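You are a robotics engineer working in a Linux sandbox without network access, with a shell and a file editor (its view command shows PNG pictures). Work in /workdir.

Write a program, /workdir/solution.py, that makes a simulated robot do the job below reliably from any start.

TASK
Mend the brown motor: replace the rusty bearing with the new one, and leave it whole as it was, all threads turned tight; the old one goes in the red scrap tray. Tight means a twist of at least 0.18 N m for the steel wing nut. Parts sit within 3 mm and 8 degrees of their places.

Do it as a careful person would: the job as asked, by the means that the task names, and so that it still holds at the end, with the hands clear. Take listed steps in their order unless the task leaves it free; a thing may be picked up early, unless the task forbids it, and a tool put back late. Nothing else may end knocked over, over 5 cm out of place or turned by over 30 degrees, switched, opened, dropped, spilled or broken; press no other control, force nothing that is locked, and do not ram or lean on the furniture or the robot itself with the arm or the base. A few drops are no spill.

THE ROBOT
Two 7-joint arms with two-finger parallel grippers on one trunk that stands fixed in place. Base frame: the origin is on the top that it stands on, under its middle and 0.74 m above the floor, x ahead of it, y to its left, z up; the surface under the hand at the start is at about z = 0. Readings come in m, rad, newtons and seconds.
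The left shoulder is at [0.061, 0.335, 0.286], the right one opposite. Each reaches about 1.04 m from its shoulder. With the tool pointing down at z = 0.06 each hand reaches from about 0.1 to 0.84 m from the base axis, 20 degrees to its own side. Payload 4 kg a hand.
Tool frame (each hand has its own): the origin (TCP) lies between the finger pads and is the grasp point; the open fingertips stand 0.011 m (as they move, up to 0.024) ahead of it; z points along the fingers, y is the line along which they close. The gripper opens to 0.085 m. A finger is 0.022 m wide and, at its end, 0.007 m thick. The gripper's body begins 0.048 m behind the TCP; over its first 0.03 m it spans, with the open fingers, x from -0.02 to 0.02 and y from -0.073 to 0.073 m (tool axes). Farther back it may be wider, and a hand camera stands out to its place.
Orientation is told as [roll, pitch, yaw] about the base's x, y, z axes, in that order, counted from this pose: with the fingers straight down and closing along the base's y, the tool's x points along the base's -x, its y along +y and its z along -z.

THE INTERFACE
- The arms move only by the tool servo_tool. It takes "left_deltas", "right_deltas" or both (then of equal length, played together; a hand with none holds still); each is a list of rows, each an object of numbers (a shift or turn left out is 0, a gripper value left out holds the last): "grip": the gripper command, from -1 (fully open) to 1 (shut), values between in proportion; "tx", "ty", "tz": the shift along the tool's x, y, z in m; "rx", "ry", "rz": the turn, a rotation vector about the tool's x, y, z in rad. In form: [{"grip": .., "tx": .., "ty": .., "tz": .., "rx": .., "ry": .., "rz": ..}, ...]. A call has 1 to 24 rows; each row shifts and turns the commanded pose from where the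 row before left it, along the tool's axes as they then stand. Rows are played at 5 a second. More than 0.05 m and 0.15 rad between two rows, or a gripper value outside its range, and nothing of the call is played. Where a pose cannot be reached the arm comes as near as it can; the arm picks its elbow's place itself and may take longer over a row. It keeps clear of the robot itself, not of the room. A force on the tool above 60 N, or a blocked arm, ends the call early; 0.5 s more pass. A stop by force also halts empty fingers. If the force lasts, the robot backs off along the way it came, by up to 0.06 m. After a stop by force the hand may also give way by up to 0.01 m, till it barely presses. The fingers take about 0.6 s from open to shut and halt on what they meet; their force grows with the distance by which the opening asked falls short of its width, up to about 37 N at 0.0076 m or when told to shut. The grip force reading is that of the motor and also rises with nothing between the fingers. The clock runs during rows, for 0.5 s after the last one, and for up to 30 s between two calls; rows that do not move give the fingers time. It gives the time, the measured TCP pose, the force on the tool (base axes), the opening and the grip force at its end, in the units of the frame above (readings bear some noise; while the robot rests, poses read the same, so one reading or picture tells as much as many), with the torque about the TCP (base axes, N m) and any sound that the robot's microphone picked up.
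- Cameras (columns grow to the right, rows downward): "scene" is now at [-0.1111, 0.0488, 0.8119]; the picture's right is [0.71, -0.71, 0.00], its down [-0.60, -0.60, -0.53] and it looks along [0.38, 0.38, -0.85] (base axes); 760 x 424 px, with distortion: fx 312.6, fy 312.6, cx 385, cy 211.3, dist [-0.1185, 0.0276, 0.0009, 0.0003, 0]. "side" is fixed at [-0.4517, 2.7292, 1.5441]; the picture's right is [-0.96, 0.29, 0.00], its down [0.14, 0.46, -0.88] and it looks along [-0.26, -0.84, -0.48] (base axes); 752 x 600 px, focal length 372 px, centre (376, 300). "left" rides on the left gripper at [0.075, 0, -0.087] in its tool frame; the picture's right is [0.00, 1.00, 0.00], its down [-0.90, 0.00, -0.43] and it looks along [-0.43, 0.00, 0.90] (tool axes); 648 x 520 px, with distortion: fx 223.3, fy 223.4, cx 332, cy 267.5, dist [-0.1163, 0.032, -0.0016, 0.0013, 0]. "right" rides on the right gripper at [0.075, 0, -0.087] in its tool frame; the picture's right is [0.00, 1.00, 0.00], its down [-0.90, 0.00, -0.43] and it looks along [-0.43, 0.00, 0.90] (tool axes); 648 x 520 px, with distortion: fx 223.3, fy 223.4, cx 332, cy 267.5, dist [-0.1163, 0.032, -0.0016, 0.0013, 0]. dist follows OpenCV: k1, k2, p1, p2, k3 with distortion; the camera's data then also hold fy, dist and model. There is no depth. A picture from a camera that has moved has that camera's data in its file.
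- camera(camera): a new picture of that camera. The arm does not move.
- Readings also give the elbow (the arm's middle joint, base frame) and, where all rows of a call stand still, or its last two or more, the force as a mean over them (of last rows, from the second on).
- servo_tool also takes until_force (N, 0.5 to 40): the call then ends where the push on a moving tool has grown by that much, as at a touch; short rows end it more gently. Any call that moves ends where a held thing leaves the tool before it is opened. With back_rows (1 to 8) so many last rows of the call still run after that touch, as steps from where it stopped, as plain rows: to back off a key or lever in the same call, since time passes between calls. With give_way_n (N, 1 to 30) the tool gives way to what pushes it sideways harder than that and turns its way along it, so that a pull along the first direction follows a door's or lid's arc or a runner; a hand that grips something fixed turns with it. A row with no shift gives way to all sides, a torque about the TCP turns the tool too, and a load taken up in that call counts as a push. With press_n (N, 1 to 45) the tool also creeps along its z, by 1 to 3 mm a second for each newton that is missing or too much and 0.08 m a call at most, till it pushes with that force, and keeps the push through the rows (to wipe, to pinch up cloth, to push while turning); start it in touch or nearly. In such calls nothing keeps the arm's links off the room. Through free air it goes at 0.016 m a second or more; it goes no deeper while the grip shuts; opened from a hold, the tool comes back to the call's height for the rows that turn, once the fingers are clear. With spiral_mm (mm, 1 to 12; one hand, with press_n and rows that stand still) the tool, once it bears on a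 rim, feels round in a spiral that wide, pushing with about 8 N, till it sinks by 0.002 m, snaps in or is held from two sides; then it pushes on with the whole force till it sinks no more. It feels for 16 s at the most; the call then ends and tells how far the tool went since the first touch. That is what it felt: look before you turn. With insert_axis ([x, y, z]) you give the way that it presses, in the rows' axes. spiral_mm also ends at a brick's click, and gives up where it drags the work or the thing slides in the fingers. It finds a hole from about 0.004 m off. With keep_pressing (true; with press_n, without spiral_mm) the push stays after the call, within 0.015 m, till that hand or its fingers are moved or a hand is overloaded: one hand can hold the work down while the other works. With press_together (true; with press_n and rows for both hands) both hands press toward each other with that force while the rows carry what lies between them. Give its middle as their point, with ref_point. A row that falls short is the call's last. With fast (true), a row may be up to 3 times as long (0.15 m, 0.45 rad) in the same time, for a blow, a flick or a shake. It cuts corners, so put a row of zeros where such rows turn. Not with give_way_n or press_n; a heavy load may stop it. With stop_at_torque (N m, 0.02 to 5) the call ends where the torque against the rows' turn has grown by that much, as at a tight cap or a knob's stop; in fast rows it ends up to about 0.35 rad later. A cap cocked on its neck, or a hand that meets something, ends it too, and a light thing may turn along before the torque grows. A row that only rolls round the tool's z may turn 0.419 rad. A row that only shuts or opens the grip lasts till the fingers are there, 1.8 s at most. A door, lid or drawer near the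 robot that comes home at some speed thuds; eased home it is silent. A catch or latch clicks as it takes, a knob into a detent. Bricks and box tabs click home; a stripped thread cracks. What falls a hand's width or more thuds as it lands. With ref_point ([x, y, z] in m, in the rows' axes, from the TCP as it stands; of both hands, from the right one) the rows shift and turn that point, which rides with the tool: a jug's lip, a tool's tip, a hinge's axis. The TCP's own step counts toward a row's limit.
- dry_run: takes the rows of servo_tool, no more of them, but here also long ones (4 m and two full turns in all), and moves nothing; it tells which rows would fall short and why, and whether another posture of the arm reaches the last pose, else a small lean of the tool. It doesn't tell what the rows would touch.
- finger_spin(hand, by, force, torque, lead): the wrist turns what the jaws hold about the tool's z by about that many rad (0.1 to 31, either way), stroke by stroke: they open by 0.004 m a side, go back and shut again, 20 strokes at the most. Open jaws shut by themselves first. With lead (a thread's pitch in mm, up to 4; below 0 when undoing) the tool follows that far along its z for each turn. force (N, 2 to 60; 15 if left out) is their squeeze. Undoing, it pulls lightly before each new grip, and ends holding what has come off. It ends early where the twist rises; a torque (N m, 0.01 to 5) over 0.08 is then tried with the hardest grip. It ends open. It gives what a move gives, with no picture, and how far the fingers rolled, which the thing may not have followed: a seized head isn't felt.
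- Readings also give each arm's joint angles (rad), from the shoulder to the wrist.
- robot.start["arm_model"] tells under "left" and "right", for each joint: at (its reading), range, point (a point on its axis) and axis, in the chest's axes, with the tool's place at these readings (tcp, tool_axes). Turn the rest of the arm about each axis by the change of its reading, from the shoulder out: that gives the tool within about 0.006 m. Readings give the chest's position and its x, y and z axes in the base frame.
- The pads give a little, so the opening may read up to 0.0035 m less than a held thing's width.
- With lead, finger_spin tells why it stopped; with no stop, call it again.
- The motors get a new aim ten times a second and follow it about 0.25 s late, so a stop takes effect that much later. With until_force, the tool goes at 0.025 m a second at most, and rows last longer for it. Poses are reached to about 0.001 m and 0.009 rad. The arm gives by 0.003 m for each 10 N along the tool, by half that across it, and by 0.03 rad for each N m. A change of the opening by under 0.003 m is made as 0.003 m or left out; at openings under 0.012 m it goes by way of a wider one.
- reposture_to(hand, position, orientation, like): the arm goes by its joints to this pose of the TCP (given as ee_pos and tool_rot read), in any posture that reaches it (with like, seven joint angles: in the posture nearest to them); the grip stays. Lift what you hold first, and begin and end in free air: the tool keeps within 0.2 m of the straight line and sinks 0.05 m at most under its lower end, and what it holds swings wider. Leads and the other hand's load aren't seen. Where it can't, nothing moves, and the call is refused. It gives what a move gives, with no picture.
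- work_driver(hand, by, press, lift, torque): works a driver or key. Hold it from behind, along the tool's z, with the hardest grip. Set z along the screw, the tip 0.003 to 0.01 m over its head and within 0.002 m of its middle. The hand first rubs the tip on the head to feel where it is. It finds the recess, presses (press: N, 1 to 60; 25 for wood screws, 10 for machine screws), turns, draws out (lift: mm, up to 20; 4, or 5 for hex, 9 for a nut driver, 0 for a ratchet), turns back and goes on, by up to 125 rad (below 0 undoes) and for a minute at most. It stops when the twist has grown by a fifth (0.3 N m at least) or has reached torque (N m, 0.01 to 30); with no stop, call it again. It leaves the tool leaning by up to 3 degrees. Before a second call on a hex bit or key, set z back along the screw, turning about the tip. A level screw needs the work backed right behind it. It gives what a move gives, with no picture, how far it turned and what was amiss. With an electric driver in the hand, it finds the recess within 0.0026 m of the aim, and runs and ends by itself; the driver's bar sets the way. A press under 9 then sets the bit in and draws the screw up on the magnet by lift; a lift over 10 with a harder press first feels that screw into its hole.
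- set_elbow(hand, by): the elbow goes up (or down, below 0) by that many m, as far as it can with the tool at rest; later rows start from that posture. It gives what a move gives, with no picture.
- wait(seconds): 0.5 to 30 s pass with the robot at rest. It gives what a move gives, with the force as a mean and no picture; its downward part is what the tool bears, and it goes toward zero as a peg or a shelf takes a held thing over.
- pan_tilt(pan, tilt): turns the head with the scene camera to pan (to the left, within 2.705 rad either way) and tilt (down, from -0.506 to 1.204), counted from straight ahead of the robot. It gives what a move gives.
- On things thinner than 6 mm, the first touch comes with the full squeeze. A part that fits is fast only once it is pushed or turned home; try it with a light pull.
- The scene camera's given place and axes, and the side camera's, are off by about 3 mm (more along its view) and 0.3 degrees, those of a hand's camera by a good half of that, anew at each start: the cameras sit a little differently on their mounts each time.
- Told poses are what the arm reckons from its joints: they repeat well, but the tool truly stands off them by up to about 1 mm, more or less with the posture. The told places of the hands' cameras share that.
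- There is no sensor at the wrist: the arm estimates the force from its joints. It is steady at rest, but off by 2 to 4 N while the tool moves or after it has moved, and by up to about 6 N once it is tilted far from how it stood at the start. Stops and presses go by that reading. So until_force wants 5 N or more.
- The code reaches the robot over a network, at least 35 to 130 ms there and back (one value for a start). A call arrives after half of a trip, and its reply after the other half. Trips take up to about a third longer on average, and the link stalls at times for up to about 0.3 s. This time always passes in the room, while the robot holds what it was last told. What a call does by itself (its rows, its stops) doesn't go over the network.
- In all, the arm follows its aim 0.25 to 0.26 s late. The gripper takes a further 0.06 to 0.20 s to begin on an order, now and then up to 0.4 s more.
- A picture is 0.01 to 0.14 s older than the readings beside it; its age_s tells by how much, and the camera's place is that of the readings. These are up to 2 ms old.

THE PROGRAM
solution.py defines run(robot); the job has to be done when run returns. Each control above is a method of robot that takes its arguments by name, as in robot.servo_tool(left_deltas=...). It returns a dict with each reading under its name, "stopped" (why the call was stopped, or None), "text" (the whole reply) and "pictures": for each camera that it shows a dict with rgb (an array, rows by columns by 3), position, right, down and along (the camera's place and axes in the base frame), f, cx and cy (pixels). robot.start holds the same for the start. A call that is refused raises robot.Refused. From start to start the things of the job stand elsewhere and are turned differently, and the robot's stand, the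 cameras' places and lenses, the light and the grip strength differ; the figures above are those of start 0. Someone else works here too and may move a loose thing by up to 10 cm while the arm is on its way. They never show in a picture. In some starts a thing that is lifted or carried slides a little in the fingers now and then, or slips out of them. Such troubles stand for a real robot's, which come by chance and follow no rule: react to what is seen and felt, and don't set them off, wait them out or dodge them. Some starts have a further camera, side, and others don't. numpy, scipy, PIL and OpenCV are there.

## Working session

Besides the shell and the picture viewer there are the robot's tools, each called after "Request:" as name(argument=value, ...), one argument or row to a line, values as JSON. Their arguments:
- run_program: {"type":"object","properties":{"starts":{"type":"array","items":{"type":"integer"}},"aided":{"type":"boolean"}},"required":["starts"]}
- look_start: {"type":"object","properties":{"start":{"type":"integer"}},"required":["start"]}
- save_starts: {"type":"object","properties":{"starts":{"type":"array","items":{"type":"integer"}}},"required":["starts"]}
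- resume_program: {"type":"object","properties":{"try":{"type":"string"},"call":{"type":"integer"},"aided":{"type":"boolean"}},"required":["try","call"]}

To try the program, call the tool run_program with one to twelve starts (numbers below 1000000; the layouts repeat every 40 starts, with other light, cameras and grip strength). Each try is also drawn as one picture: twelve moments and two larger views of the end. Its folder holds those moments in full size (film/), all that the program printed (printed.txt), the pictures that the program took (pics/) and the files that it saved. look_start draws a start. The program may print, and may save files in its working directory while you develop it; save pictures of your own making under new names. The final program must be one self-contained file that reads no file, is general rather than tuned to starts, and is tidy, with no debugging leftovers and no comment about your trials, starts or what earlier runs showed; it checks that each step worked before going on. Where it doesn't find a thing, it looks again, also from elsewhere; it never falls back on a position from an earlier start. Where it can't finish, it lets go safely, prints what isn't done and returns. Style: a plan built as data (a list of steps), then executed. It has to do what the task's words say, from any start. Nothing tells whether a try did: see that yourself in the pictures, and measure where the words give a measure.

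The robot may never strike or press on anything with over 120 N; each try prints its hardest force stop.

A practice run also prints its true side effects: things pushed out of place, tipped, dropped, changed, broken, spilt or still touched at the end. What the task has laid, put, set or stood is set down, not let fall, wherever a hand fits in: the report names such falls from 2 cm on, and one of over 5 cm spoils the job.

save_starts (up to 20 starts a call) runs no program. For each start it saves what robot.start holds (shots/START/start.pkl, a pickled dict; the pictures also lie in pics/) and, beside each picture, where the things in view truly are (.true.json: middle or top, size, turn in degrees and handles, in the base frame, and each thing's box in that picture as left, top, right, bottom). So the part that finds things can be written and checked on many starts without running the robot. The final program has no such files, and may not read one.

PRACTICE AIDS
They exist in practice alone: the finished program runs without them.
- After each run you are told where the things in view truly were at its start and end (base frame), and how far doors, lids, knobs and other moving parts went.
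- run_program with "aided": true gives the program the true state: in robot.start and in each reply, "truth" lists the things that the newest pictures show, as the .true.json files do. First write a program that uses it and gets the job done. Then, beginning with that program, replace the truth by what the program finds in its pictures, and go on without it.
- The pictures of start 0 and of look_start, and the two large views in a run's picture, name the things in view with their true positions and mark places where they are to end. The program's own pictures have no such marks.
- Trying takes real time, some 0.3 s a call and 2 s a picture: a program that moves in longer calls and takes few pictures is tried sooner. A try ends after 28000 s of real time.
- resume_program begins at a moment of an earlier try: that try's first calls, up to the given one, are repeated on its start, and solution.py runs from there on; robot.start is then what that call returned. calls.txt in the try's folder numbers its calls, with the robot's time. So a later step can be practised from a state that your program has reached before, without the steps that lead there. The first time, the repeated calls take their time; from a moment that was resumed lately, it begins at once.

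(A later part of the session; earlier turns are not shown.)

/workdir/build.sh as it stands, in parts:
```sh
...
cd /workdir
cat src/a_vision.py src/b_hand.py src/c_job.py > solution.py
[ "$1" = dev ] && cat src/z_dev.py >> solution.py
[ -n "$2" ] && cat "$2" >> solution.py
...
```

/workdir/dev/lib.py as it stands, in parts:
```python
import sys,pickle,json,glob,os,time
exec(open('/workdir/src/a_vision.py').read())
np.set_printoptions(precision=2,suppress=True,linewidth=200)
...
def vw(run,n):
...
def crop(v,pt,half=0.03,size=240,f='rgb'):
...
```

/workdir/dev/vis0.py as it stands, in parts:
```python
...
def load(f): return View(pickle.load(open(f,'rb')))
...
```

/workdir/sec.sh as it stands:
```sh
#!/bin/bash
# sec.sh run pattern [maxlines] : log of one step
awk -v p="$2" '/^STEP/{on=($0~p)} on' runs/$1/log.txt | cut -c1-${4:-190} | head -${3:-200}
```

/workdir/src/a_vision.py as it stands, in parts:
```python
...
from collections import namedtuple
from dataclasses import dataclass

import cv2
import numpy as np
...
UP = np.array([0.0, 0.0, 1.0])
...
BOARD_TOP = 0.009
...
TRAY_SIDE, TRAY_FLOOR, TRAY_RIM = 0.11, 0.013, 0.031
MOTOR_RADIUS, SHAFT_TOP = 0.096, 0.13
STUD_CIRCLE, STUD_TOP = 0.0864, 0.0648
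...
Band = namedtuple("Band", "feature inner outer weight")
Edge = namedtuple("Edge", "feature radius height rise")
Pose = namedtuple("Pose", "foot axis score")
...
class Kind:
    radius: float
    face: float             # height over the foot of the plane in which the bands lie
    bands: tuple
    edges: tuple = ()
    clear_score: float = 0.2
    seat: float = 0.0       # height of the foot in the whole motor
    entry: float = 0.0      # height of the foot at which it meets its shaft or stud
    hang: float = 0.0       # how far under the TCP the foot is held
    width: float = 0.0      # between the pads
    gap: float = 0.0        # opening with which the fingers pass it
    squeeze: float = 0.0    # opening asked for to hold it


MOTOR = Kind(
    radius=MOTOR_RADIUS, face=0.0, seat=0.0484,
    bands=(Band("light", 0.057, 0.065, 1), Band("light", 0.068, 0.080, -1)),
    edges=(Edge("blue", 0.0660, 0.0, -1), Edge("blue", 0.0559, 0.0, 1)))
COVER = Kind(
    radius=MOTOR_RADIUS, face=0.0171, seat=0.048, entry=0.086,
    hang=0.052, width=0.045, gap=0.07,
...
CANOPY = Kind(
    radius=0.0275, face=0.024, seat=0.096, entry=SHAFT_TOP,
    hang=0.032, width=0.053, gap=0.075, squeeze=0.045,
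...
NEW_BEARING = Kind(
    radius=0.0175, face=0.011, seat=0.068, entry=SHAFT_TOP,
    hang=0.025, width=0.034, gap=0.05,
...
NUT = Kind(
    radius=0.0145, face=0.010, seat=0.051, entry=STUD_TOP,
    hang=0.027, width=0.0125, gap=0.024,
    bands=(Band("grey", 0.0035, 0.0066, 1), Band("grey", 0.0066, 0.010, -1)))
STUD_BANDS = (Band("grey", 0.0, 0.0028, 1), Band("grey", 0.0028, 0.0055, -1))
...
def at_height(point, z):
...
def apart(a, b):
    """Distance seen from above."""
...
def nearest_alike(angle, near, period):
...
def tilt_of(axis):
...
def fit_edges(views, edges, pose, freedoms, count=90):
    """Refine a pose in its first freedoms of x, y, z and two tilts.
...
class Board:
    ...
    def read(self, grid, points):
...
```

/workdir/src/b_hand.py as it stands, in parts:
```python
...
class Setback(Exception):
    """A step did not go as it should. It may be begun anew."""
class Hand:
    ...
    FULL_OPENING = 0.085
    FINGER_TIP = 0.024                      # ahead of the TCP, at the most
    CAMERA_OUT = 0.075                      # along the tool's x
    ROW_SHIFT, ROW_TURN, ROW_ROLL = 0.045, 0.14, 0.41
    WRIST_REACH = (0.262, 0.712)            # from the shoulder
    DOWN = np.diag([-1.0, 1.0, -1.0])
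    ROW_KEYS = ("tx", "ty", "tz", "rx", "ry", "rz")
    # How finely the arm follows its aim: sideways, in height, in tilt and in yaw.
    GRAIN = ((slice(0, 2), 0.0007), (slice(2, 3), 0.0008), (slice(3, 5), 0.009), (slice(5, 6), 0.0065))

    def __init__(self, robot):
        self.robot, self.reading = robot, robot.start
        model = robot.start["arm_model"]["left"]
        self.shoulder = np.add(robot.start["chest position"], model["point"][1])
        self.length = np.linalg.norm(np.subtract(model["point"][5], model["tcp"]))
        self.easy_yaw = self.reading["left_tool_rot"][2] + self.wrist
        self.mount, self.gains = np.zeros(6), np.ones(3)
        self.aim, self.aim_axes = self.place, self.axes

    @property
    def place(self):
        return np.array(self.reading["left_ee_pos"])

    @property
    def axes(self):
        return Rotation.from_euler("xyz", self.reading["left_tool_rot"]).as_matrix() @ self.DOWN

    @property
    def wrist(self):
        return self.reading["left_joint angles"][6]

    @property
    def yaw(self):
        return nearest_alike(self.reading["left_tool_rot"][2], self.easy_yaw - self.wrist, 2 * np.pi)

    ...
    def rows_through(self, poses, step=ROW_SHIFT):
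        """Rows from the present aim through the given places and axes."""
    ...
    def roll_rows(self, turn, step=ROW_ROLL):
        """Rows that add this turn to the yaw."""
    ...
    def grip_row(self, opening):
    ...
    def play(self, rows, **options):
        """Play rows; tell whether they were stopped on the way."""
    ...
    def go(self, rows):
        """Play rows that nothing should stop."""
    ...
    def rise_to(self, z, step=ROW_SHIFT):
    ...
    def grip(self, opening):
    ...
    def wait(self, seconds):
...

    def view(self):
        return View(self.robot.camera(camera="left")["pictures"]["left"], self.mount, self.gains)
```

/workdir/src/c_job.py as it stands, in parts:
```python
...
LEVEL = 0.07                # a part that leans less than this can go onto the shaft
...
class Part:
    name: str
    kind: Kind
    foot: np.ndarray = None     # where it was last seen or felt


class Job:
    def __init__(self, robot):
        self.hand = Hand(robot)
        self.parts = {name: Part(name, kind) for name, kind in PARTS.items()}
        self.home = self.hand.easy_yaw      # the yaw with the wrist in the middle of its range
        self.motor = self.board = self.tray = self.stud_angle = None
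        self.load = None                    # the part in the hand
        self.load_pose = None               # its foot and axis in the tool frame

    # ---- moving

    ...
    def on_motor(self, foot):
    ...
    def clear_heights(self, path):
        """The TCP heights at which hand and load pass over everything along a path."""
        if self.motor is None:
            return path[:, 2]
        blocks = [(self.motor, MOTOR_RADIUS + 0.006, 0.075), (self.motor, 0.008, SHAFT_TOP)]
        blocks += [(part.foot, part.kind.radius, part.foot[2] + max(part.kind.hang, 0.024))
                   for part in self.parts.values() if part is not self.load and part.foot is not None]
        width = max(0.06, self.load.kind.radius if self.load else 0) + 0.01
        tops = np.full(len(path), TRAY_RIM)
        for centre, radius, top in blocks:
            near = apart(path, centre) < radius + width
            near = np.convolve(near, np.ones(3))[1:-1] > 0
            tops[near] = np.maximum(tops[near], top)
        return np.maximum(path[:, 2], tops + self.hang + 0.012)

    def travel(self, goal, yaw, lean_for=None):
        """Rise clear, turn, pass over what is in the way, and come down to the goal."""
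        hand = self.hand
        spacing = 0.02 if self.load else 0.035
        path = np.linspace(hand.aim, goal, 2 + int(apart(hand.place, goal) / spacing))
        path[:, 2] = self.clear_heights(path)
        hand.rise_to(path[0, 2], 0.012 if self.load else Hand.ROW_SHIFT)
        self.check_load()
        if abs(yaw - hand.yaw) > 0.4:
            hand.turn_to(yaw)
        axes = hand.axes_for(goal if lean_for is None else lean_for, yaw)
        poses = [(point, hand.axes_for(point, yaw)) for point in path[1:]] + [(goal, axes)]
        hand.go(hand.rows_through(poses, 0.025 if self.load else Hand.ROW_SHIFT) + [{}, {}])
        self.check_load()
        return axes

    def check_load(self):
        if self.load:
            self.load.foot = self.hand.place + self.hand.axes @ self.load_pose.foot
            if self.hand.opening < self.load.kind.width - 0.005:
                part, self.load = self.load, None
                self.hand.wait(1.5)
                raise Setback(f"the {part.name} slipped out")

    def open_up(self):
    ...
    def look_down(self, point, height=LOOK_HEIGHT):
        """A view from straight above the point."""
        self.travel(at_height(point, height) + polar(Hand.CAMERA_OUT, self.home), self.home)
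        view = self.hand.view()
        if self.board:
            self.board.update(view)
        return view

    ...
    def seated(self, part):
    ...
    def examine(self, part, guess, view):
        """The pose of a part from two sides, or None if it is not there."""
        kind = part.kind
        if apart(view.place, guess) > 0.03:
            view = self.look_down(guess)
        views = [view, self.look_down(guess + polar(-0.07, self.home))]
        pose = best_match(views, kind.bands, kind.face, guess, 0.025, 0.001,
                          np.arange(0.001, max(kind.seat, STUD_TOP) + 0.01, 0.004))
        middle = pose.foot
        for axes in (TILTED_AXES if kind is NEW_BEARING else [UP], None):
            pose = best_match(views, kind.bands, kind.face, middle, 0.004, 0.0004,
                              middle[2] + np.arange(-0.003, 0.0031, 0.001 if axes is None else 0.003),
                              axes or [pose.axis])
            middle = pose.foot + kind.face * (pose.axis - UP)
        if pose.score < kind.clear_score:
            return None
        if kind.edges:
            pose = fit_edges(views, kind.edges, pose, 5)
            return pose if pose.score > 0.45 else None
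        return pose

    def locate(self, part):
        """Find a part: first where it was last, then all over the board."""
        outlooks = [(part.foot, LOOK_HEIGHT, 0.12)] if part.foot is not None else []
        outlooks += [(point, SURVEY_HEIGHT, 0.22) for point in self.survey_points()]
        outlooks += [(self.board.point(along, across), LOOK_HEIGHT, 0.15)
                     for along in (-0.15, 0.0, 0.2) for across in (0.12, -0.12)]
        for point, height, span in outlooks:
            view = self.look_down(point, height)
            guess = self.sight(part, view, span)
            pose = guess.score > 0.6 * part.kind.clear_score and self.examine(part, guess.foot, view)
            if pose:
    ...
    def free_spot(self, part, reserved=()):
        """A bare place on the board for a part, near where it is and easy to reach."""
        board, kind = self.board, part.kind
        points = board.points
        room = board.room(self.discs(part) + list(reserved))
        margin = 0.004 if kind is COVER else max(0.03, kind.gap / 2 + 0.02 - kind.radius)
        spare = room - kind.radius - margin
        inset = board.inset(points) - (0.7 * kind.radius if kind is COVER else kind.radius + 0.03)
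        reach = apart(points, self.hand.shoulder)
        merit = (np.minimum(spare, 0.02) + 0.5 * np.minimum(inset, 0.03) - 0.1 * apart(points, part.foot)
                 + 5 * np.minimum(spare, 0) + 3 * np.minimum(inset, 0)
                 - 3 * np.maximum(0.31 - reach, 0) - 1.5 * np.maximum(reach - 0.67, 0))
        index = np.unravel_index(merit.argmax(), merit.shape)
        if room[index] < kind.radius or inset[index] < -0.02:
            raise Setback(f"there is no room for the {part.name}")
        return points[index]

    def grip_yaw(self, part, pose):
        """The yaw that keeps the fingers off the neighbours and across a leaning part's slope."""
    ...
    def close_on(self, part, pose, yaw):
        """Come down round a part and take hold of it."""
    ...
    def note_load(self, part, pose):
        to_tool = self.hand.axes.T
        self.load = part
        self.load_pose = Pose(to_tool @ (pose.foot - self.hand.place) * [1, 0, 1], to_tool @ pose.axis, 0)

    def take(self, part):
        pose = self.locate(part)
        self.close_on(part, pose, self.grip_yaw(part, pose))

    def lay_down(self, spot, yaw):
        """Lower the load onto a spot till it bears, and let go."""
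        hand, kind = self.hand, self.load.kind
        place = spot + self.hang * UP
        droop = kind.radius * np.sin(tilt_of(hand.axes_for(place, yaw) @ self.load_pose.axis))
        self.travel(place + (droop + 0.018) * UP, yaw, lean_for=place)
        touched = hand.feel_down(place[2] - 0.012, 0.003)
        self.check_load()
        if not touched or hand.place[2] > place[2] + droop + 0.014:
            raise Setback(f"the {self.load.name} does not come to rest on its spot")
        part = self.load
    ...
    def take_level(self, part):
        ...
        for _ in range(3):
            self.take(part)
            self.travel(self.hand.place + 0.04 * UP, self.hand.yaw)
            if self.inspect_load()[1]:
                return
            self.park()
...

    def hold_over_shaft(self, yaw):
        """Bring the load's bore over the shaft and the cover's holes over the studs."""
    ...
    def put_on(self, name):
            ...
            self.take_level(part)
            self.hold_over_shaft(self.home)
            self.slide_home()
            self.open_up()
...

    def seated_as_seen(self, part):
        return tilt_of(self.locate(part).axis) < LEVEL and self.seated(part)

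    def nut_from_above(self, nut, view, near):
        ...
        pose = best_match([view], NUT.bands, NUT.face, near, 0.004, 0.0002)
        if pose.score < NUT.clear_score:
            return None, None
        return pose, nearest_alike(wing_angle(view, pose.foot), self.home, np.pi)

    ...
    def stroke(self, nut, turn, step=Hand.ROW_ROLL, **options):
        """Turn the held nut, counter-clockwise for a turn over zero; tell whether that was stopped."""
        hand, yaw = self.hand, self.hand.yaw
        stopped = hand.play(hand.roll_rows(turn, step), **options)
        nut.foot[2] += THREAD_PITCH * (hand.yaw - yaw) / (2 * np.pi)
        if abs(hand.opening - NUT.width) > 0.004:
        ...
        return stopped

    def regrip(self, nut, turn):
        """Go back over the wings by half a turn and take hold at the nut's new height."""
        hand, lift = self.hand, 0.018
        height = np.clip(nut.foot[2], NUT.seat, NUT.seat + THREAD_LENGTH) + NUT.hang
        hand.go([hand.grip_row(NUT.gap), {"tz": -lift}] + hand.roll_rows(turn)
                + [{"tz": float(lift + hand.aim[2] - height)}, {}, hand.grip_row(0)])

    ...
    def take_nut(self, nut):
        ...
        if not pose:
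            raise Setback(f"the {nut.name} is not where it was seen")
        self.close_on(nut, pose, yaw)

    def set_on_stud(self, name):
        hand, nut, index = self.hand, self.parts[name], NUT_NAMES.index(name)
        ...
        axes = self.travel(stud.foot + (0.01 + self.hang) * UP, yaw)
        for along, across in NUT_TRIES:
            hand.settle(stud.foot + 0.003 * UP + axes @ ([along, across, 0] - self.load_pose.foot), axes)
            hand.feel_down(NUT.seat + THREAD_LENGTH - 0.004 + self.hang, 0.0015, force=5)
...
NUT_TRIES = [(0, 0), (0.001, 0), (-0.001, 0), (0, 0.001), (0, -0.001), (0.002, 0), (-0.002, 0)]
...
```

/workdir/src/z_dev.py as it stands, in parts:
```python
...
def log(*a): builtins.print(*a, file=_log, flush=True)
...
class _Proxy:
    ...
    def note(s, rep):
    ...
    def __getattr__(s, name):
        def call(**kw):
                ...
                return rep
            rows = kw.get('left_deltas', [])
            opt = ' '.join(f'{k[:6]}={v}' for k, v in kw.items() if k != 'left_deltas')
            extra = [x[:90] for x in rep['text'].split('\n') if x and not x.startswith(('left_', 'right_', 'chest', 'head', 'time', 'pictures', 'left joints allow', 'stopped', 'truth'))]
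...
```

View /workdir/v/a.png

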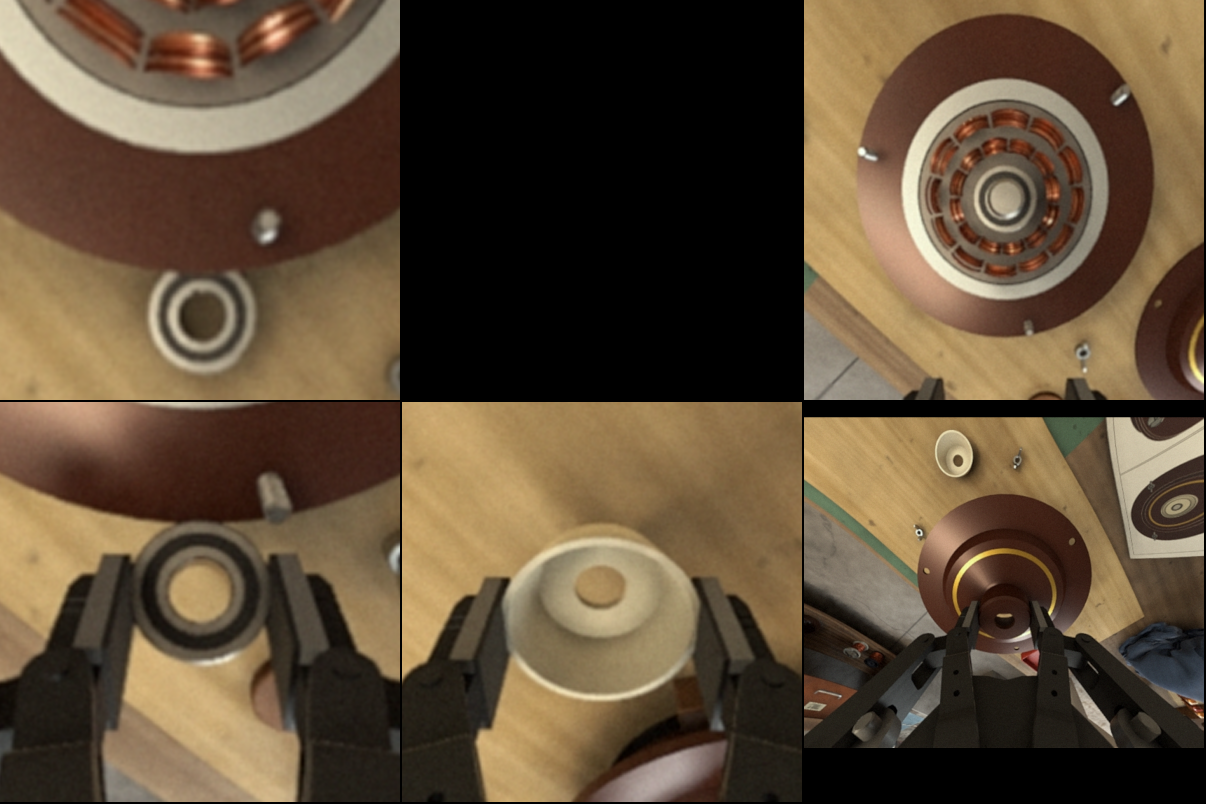

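```bash
cd /workdir
python3 - <<'E'
def sub(s,a,b):
    assert s.count(a)==1,(s.count(a),a)
    return s.replace(a,b)
s=open('src/a_vision.py').read()
s=sub(s,'''    edges: tuple = ()
''','''    outline: tuple          # radii and heights of cylinders that hold it
    edges: tuple = ()
''')
s=sub(s,"radius=MOTOR_RADIUS, face=0.0, seat=0.0484,","radius=MOTOR_RADIUS, outline=((MOTOR_RADIUS, STUD_TOP), (0.008, SHAFT_TOP)), face=0.0, seat=0.0484,")
s=sub(s,"    radius=MOTOR_RADIUS, face=0.0171, seat=0.048, entry=0.086,","    radius=MOTOR_RADIUS, outline=((MOTOR_RADIUS, 0.018), (0.048, 0.036), (0.025, 0.048)),\n    face=0.0171, seat=0.048, entry=0.086,")
s=sub(s,"radius=0.0275, face=0.024,","radius=0.0275, outline=((0.0275, 0.024),), face=0.024,")
s=s.replace("radius=0.0175, face=0.011,","radius=0.0175, outline=((0.0175, 0.011),), face=0.011,")
s=sub(s,"radius=0.0145, face=0.010,","radius=0.0145, outline=((0.0145, 0.018),), face=0.008,")
s=sub(s,'''Band("grey", 0.0066, 0.010, -1)))''','''Band("grey", 0.0066, 0.010, -1)),
    edges=(Edge("blue", 0.00315, 0.008, 1), Edge("blue", 0.00635, 0.008, -1)))''')
open('src/a_vision.py','w').write(s)

s=open('src/b_hand.py').read()
s=sub(s,"(slice(0, 2), 0.0007)","(slice(0, 2), 0.0008)")
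s=sub(s,'''    def view(self):
''','''    def view(self):
        self.wait(0.5)
''')
s=sub(s,'''    @property
    def twist(self):''','''    @property
    def outline(self):
        """Radii about the tool's axis, and how far under the TCP the hand comes within each."""
        jaw = self.opening / 2
        return [(jaw + 0.016, self.FINGER_TIP), (jaw + 0.04, 0.0), (0.075, -0.045), (0.1, -0.065)]

    @property
    def twist(self):''')
open('src/b_hand.py','w').write(s)

s=open('src/c_job.py').read()
s=sub(s,'''    foot: np.ndarray = None     # where it was last seen or felt
''','''    foot: np.ndarray = None     # where it was last seen or felt
    turn: float = 0.0           # by which the hand has turned it; while it is held, less the hand's yaw
''')
a=s.index("        blocks = [(self.motor, MOTOR_RADIUS + 0.006"); b=s.index("    def travel(")
s=s[:a]+'''        things = [(self.motor, MOTOR)] + [(part.foot, part.kind) for part in self.parts.values()
                                          if part is not self.load and part.foot is not None]
        moving = self.hand.outline + ([(self.load.kind.radius, self.hang)] if self.load else [])
        heights = np.full(len(path), TRAY_RIM + self.hang)
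        for foot, kind in things:
            for (radius, top), (reach, hang) in product(kind.outline, moving):
                near = apart(path, foot) < radius + reach + 0.006
                near = np.convolve(near, np.ones(3))[1:-1] > 0
                heights[near] = np.maximum(heights[near], foot[2] + top + hang)
        return np.maximum(path[:, 2], heights + 0.011)

'''+s[b:]
s=sub(s,'''        part, self.load = self.load, None
        self.hand.grip(part.kind.gap)
''','''        part, self.load = self.load, None
        part.turn += self.hand.yaw
        self.hand.grip(part.kind.gap)
''')
s=sub(s,'''                part, self.load = self.load, None
                self.hand.wait(1.5)
''','''                part, self.load = self.load, None
                part.turn += self.hand.yaw
                self.hand.wait(1.5)
''')
s=sub(s,'''        self.load = part
        self.load_pose = Pose(''','''        self.load = part
        part.turn -= self.hand.yaw
        self.load_pose = Pose(''')
s=sub(s,'''        if kind.edges:
            pose = fit_edges(views, kind.edges, pose, 5)
            return pose if pose.score > 0.45 else None
        return pose
''','''        if kind.edges:
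            pose = fit_edges(views, kind.edges, pose, 3 if kind is NUT else 5)
            if pose.score < 0.45:
                return None
        return self.at_rest(part, pose)

    def at_rest(self, part, pose):
        """The pose of a part that lies about flat on something whose height is known."""
        on_axis = apart(pose.foot, self.motor) < 0.004
        floor = part.kind.seat if on_axis else BOARD_TOP
        doubt = 0.0025 if part.kind.edges else 0.01
        if abs(pose.foot[2] - floor) < doubt and tilt_of(pose.axis) < (3 if on_axis else 1) * LEVEL:
            return Pose(at_height(pose.foot + part.kind.face * pose.axis, floor), UP, pose.score)
        return pose
''')
s=sub(s,"0.5 * np.minimum(inset, 0.03) - 0.1 *","0.4 * np.minimum(inset, 0.03) + 0.15 * np.minimum(inset, 0.09) - 0.1 *")
s=sub(s,'''        self.close_on(part, pose, self.grip_yaw(part, pose))
''','''        self.close_on(part, pose, self.grip_yaw(part, pose))
        self.draw_out()

    def draw_out(self):
        """Bring a load that lies under the motor's flange out from under it."""
        hand, foot = self.hand, self.load.foot
        missing = MOTOR_RADIUS + self.load.kind.radius + 0.004 - apart(foot, self.motor)
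        if missing > 0 and not self.on_motor(foot):
            outward = at_height(foot - self.motor, 0) / apart(foot, self.motor)
            lifted = hand.aim + 0.003 * UP
            hand.go(hand.rows_through([(lifted, hand.aim_axes), (lifted + missing * outward, hand.aim_axes)], 0.005))
''')
s=sub(s,'''            self.travel(self.hand.place + 0.04 * UP, self.hand.yaw)
''','''            self.hand.rise_to(self.hand.place[2] + 0.02, 0.012)
''')
s=sub(s,"            self.hold_over_shaft(self.home)\n","            self.hold_over_shaft(nearest_alike(-part.turn, self.home, 2 * np.pi))\n")
s=sub(s,"        return tilt_of(self.locate(part).axis) < LEVEL and self.seated(part)","        self.locate(part)\n        return self.seated(part)")
s=sub(s,'''        if pose.score < NUT.clear_score:
            return None, None
''','''        pose = fit_edges([view], NUT.edges, pose, 2, 36) if pose.score > NUT.clear_score else None
        if not pose or pose.score < 0.45:
            return None, None
''')
s=sub(s,'''            raise Setback(f"the {nut.name} is not where it was seen")
        self.close_on(nut, pose, yaw)
''','''            raise Setback(f"the {nut.name} is not where it was seen")
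        self.close_on(nut, pose, yaw)
        self.draw_out()
''')
s=sub(s,'''        hand, yaw = self.hand, self.hand.yaw
        stopped = hand.play(hand.roll_rows(turn, step), **options)
''','''        hand, place, yaw = self.hand, self.hand.place, self.hand.yaw
        stopped = hand.play(hand.roll_rows(turn, step), **options)
        self.drift = at_height(hand.place - place, 0)
''')
s=sub(s,'''        """Go back over the wings by half a turn and take hold at the nut's new height."""''','''        """Go back over the wings and take hold anew, nearer to where the stud drew the hand."""''')
s=sub(s,'''        hand.go([hand.grip_row(NUT.gap), {"tz": -lift}] + hand.roll_rows(turn)''','''        along, across, _ = (hand.axes.T @ self.drift / 2).tolist()
        hand.go([hand.grip_row(NUT.gap), {"tx": along, "ty": across, "tz": -lift}] + hand.roll_rows(turn)''')
s=sub(s,'''        self.load_pose = None               # its foot and axis in the tool frame
''','''        self.load_pose = None               # its foot and axis in the tool frame
        self.drift = np.zeros(3)            # by which the last stroke on a nut drew the hand aside
''')
s=sub(s,"        for along, across in NUT_TRIES:\n","        self.hand.view()\n        for along, across in NUT_TRIES:\n")
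open('src/c_job.py','w').write(s)
s=open('src/a_vision.py').read()
s=sub(s,"from dataclasses import dataclass\n","from dataclasses import dataclass\nfrom itertools import product\n")
open('src/a_vision.py','w').write(s)
s=open('src/z_dev.py').read()
s=sub(s,"            rows = kw.get('left_deltas', [])\n","            if name == 'wait' and kw['seconds'] == 0.5:\n                t = s.note(rep)\n                if t: log(t)\n                return rep\n            rows = kw.get('left_deltas', [])\n")
open('src/z_dev.py','w').write(s)
E
./build.sh dev && python3 dev/mock.py; tail -3 /tmp/mock/log.txt | cut -c1-200
```

```text
1292 solution.py
  #46 0s 9r  [429.2 540.2 175.1] r1,2,-2.594 F0,0,0 M0.00 o85.2  
  #48 PIC v14
  #49 0s 5r  [489.0 576.7 175.2] r1,2,-2.594 F0,0,0 M0.00 o85.2  
```

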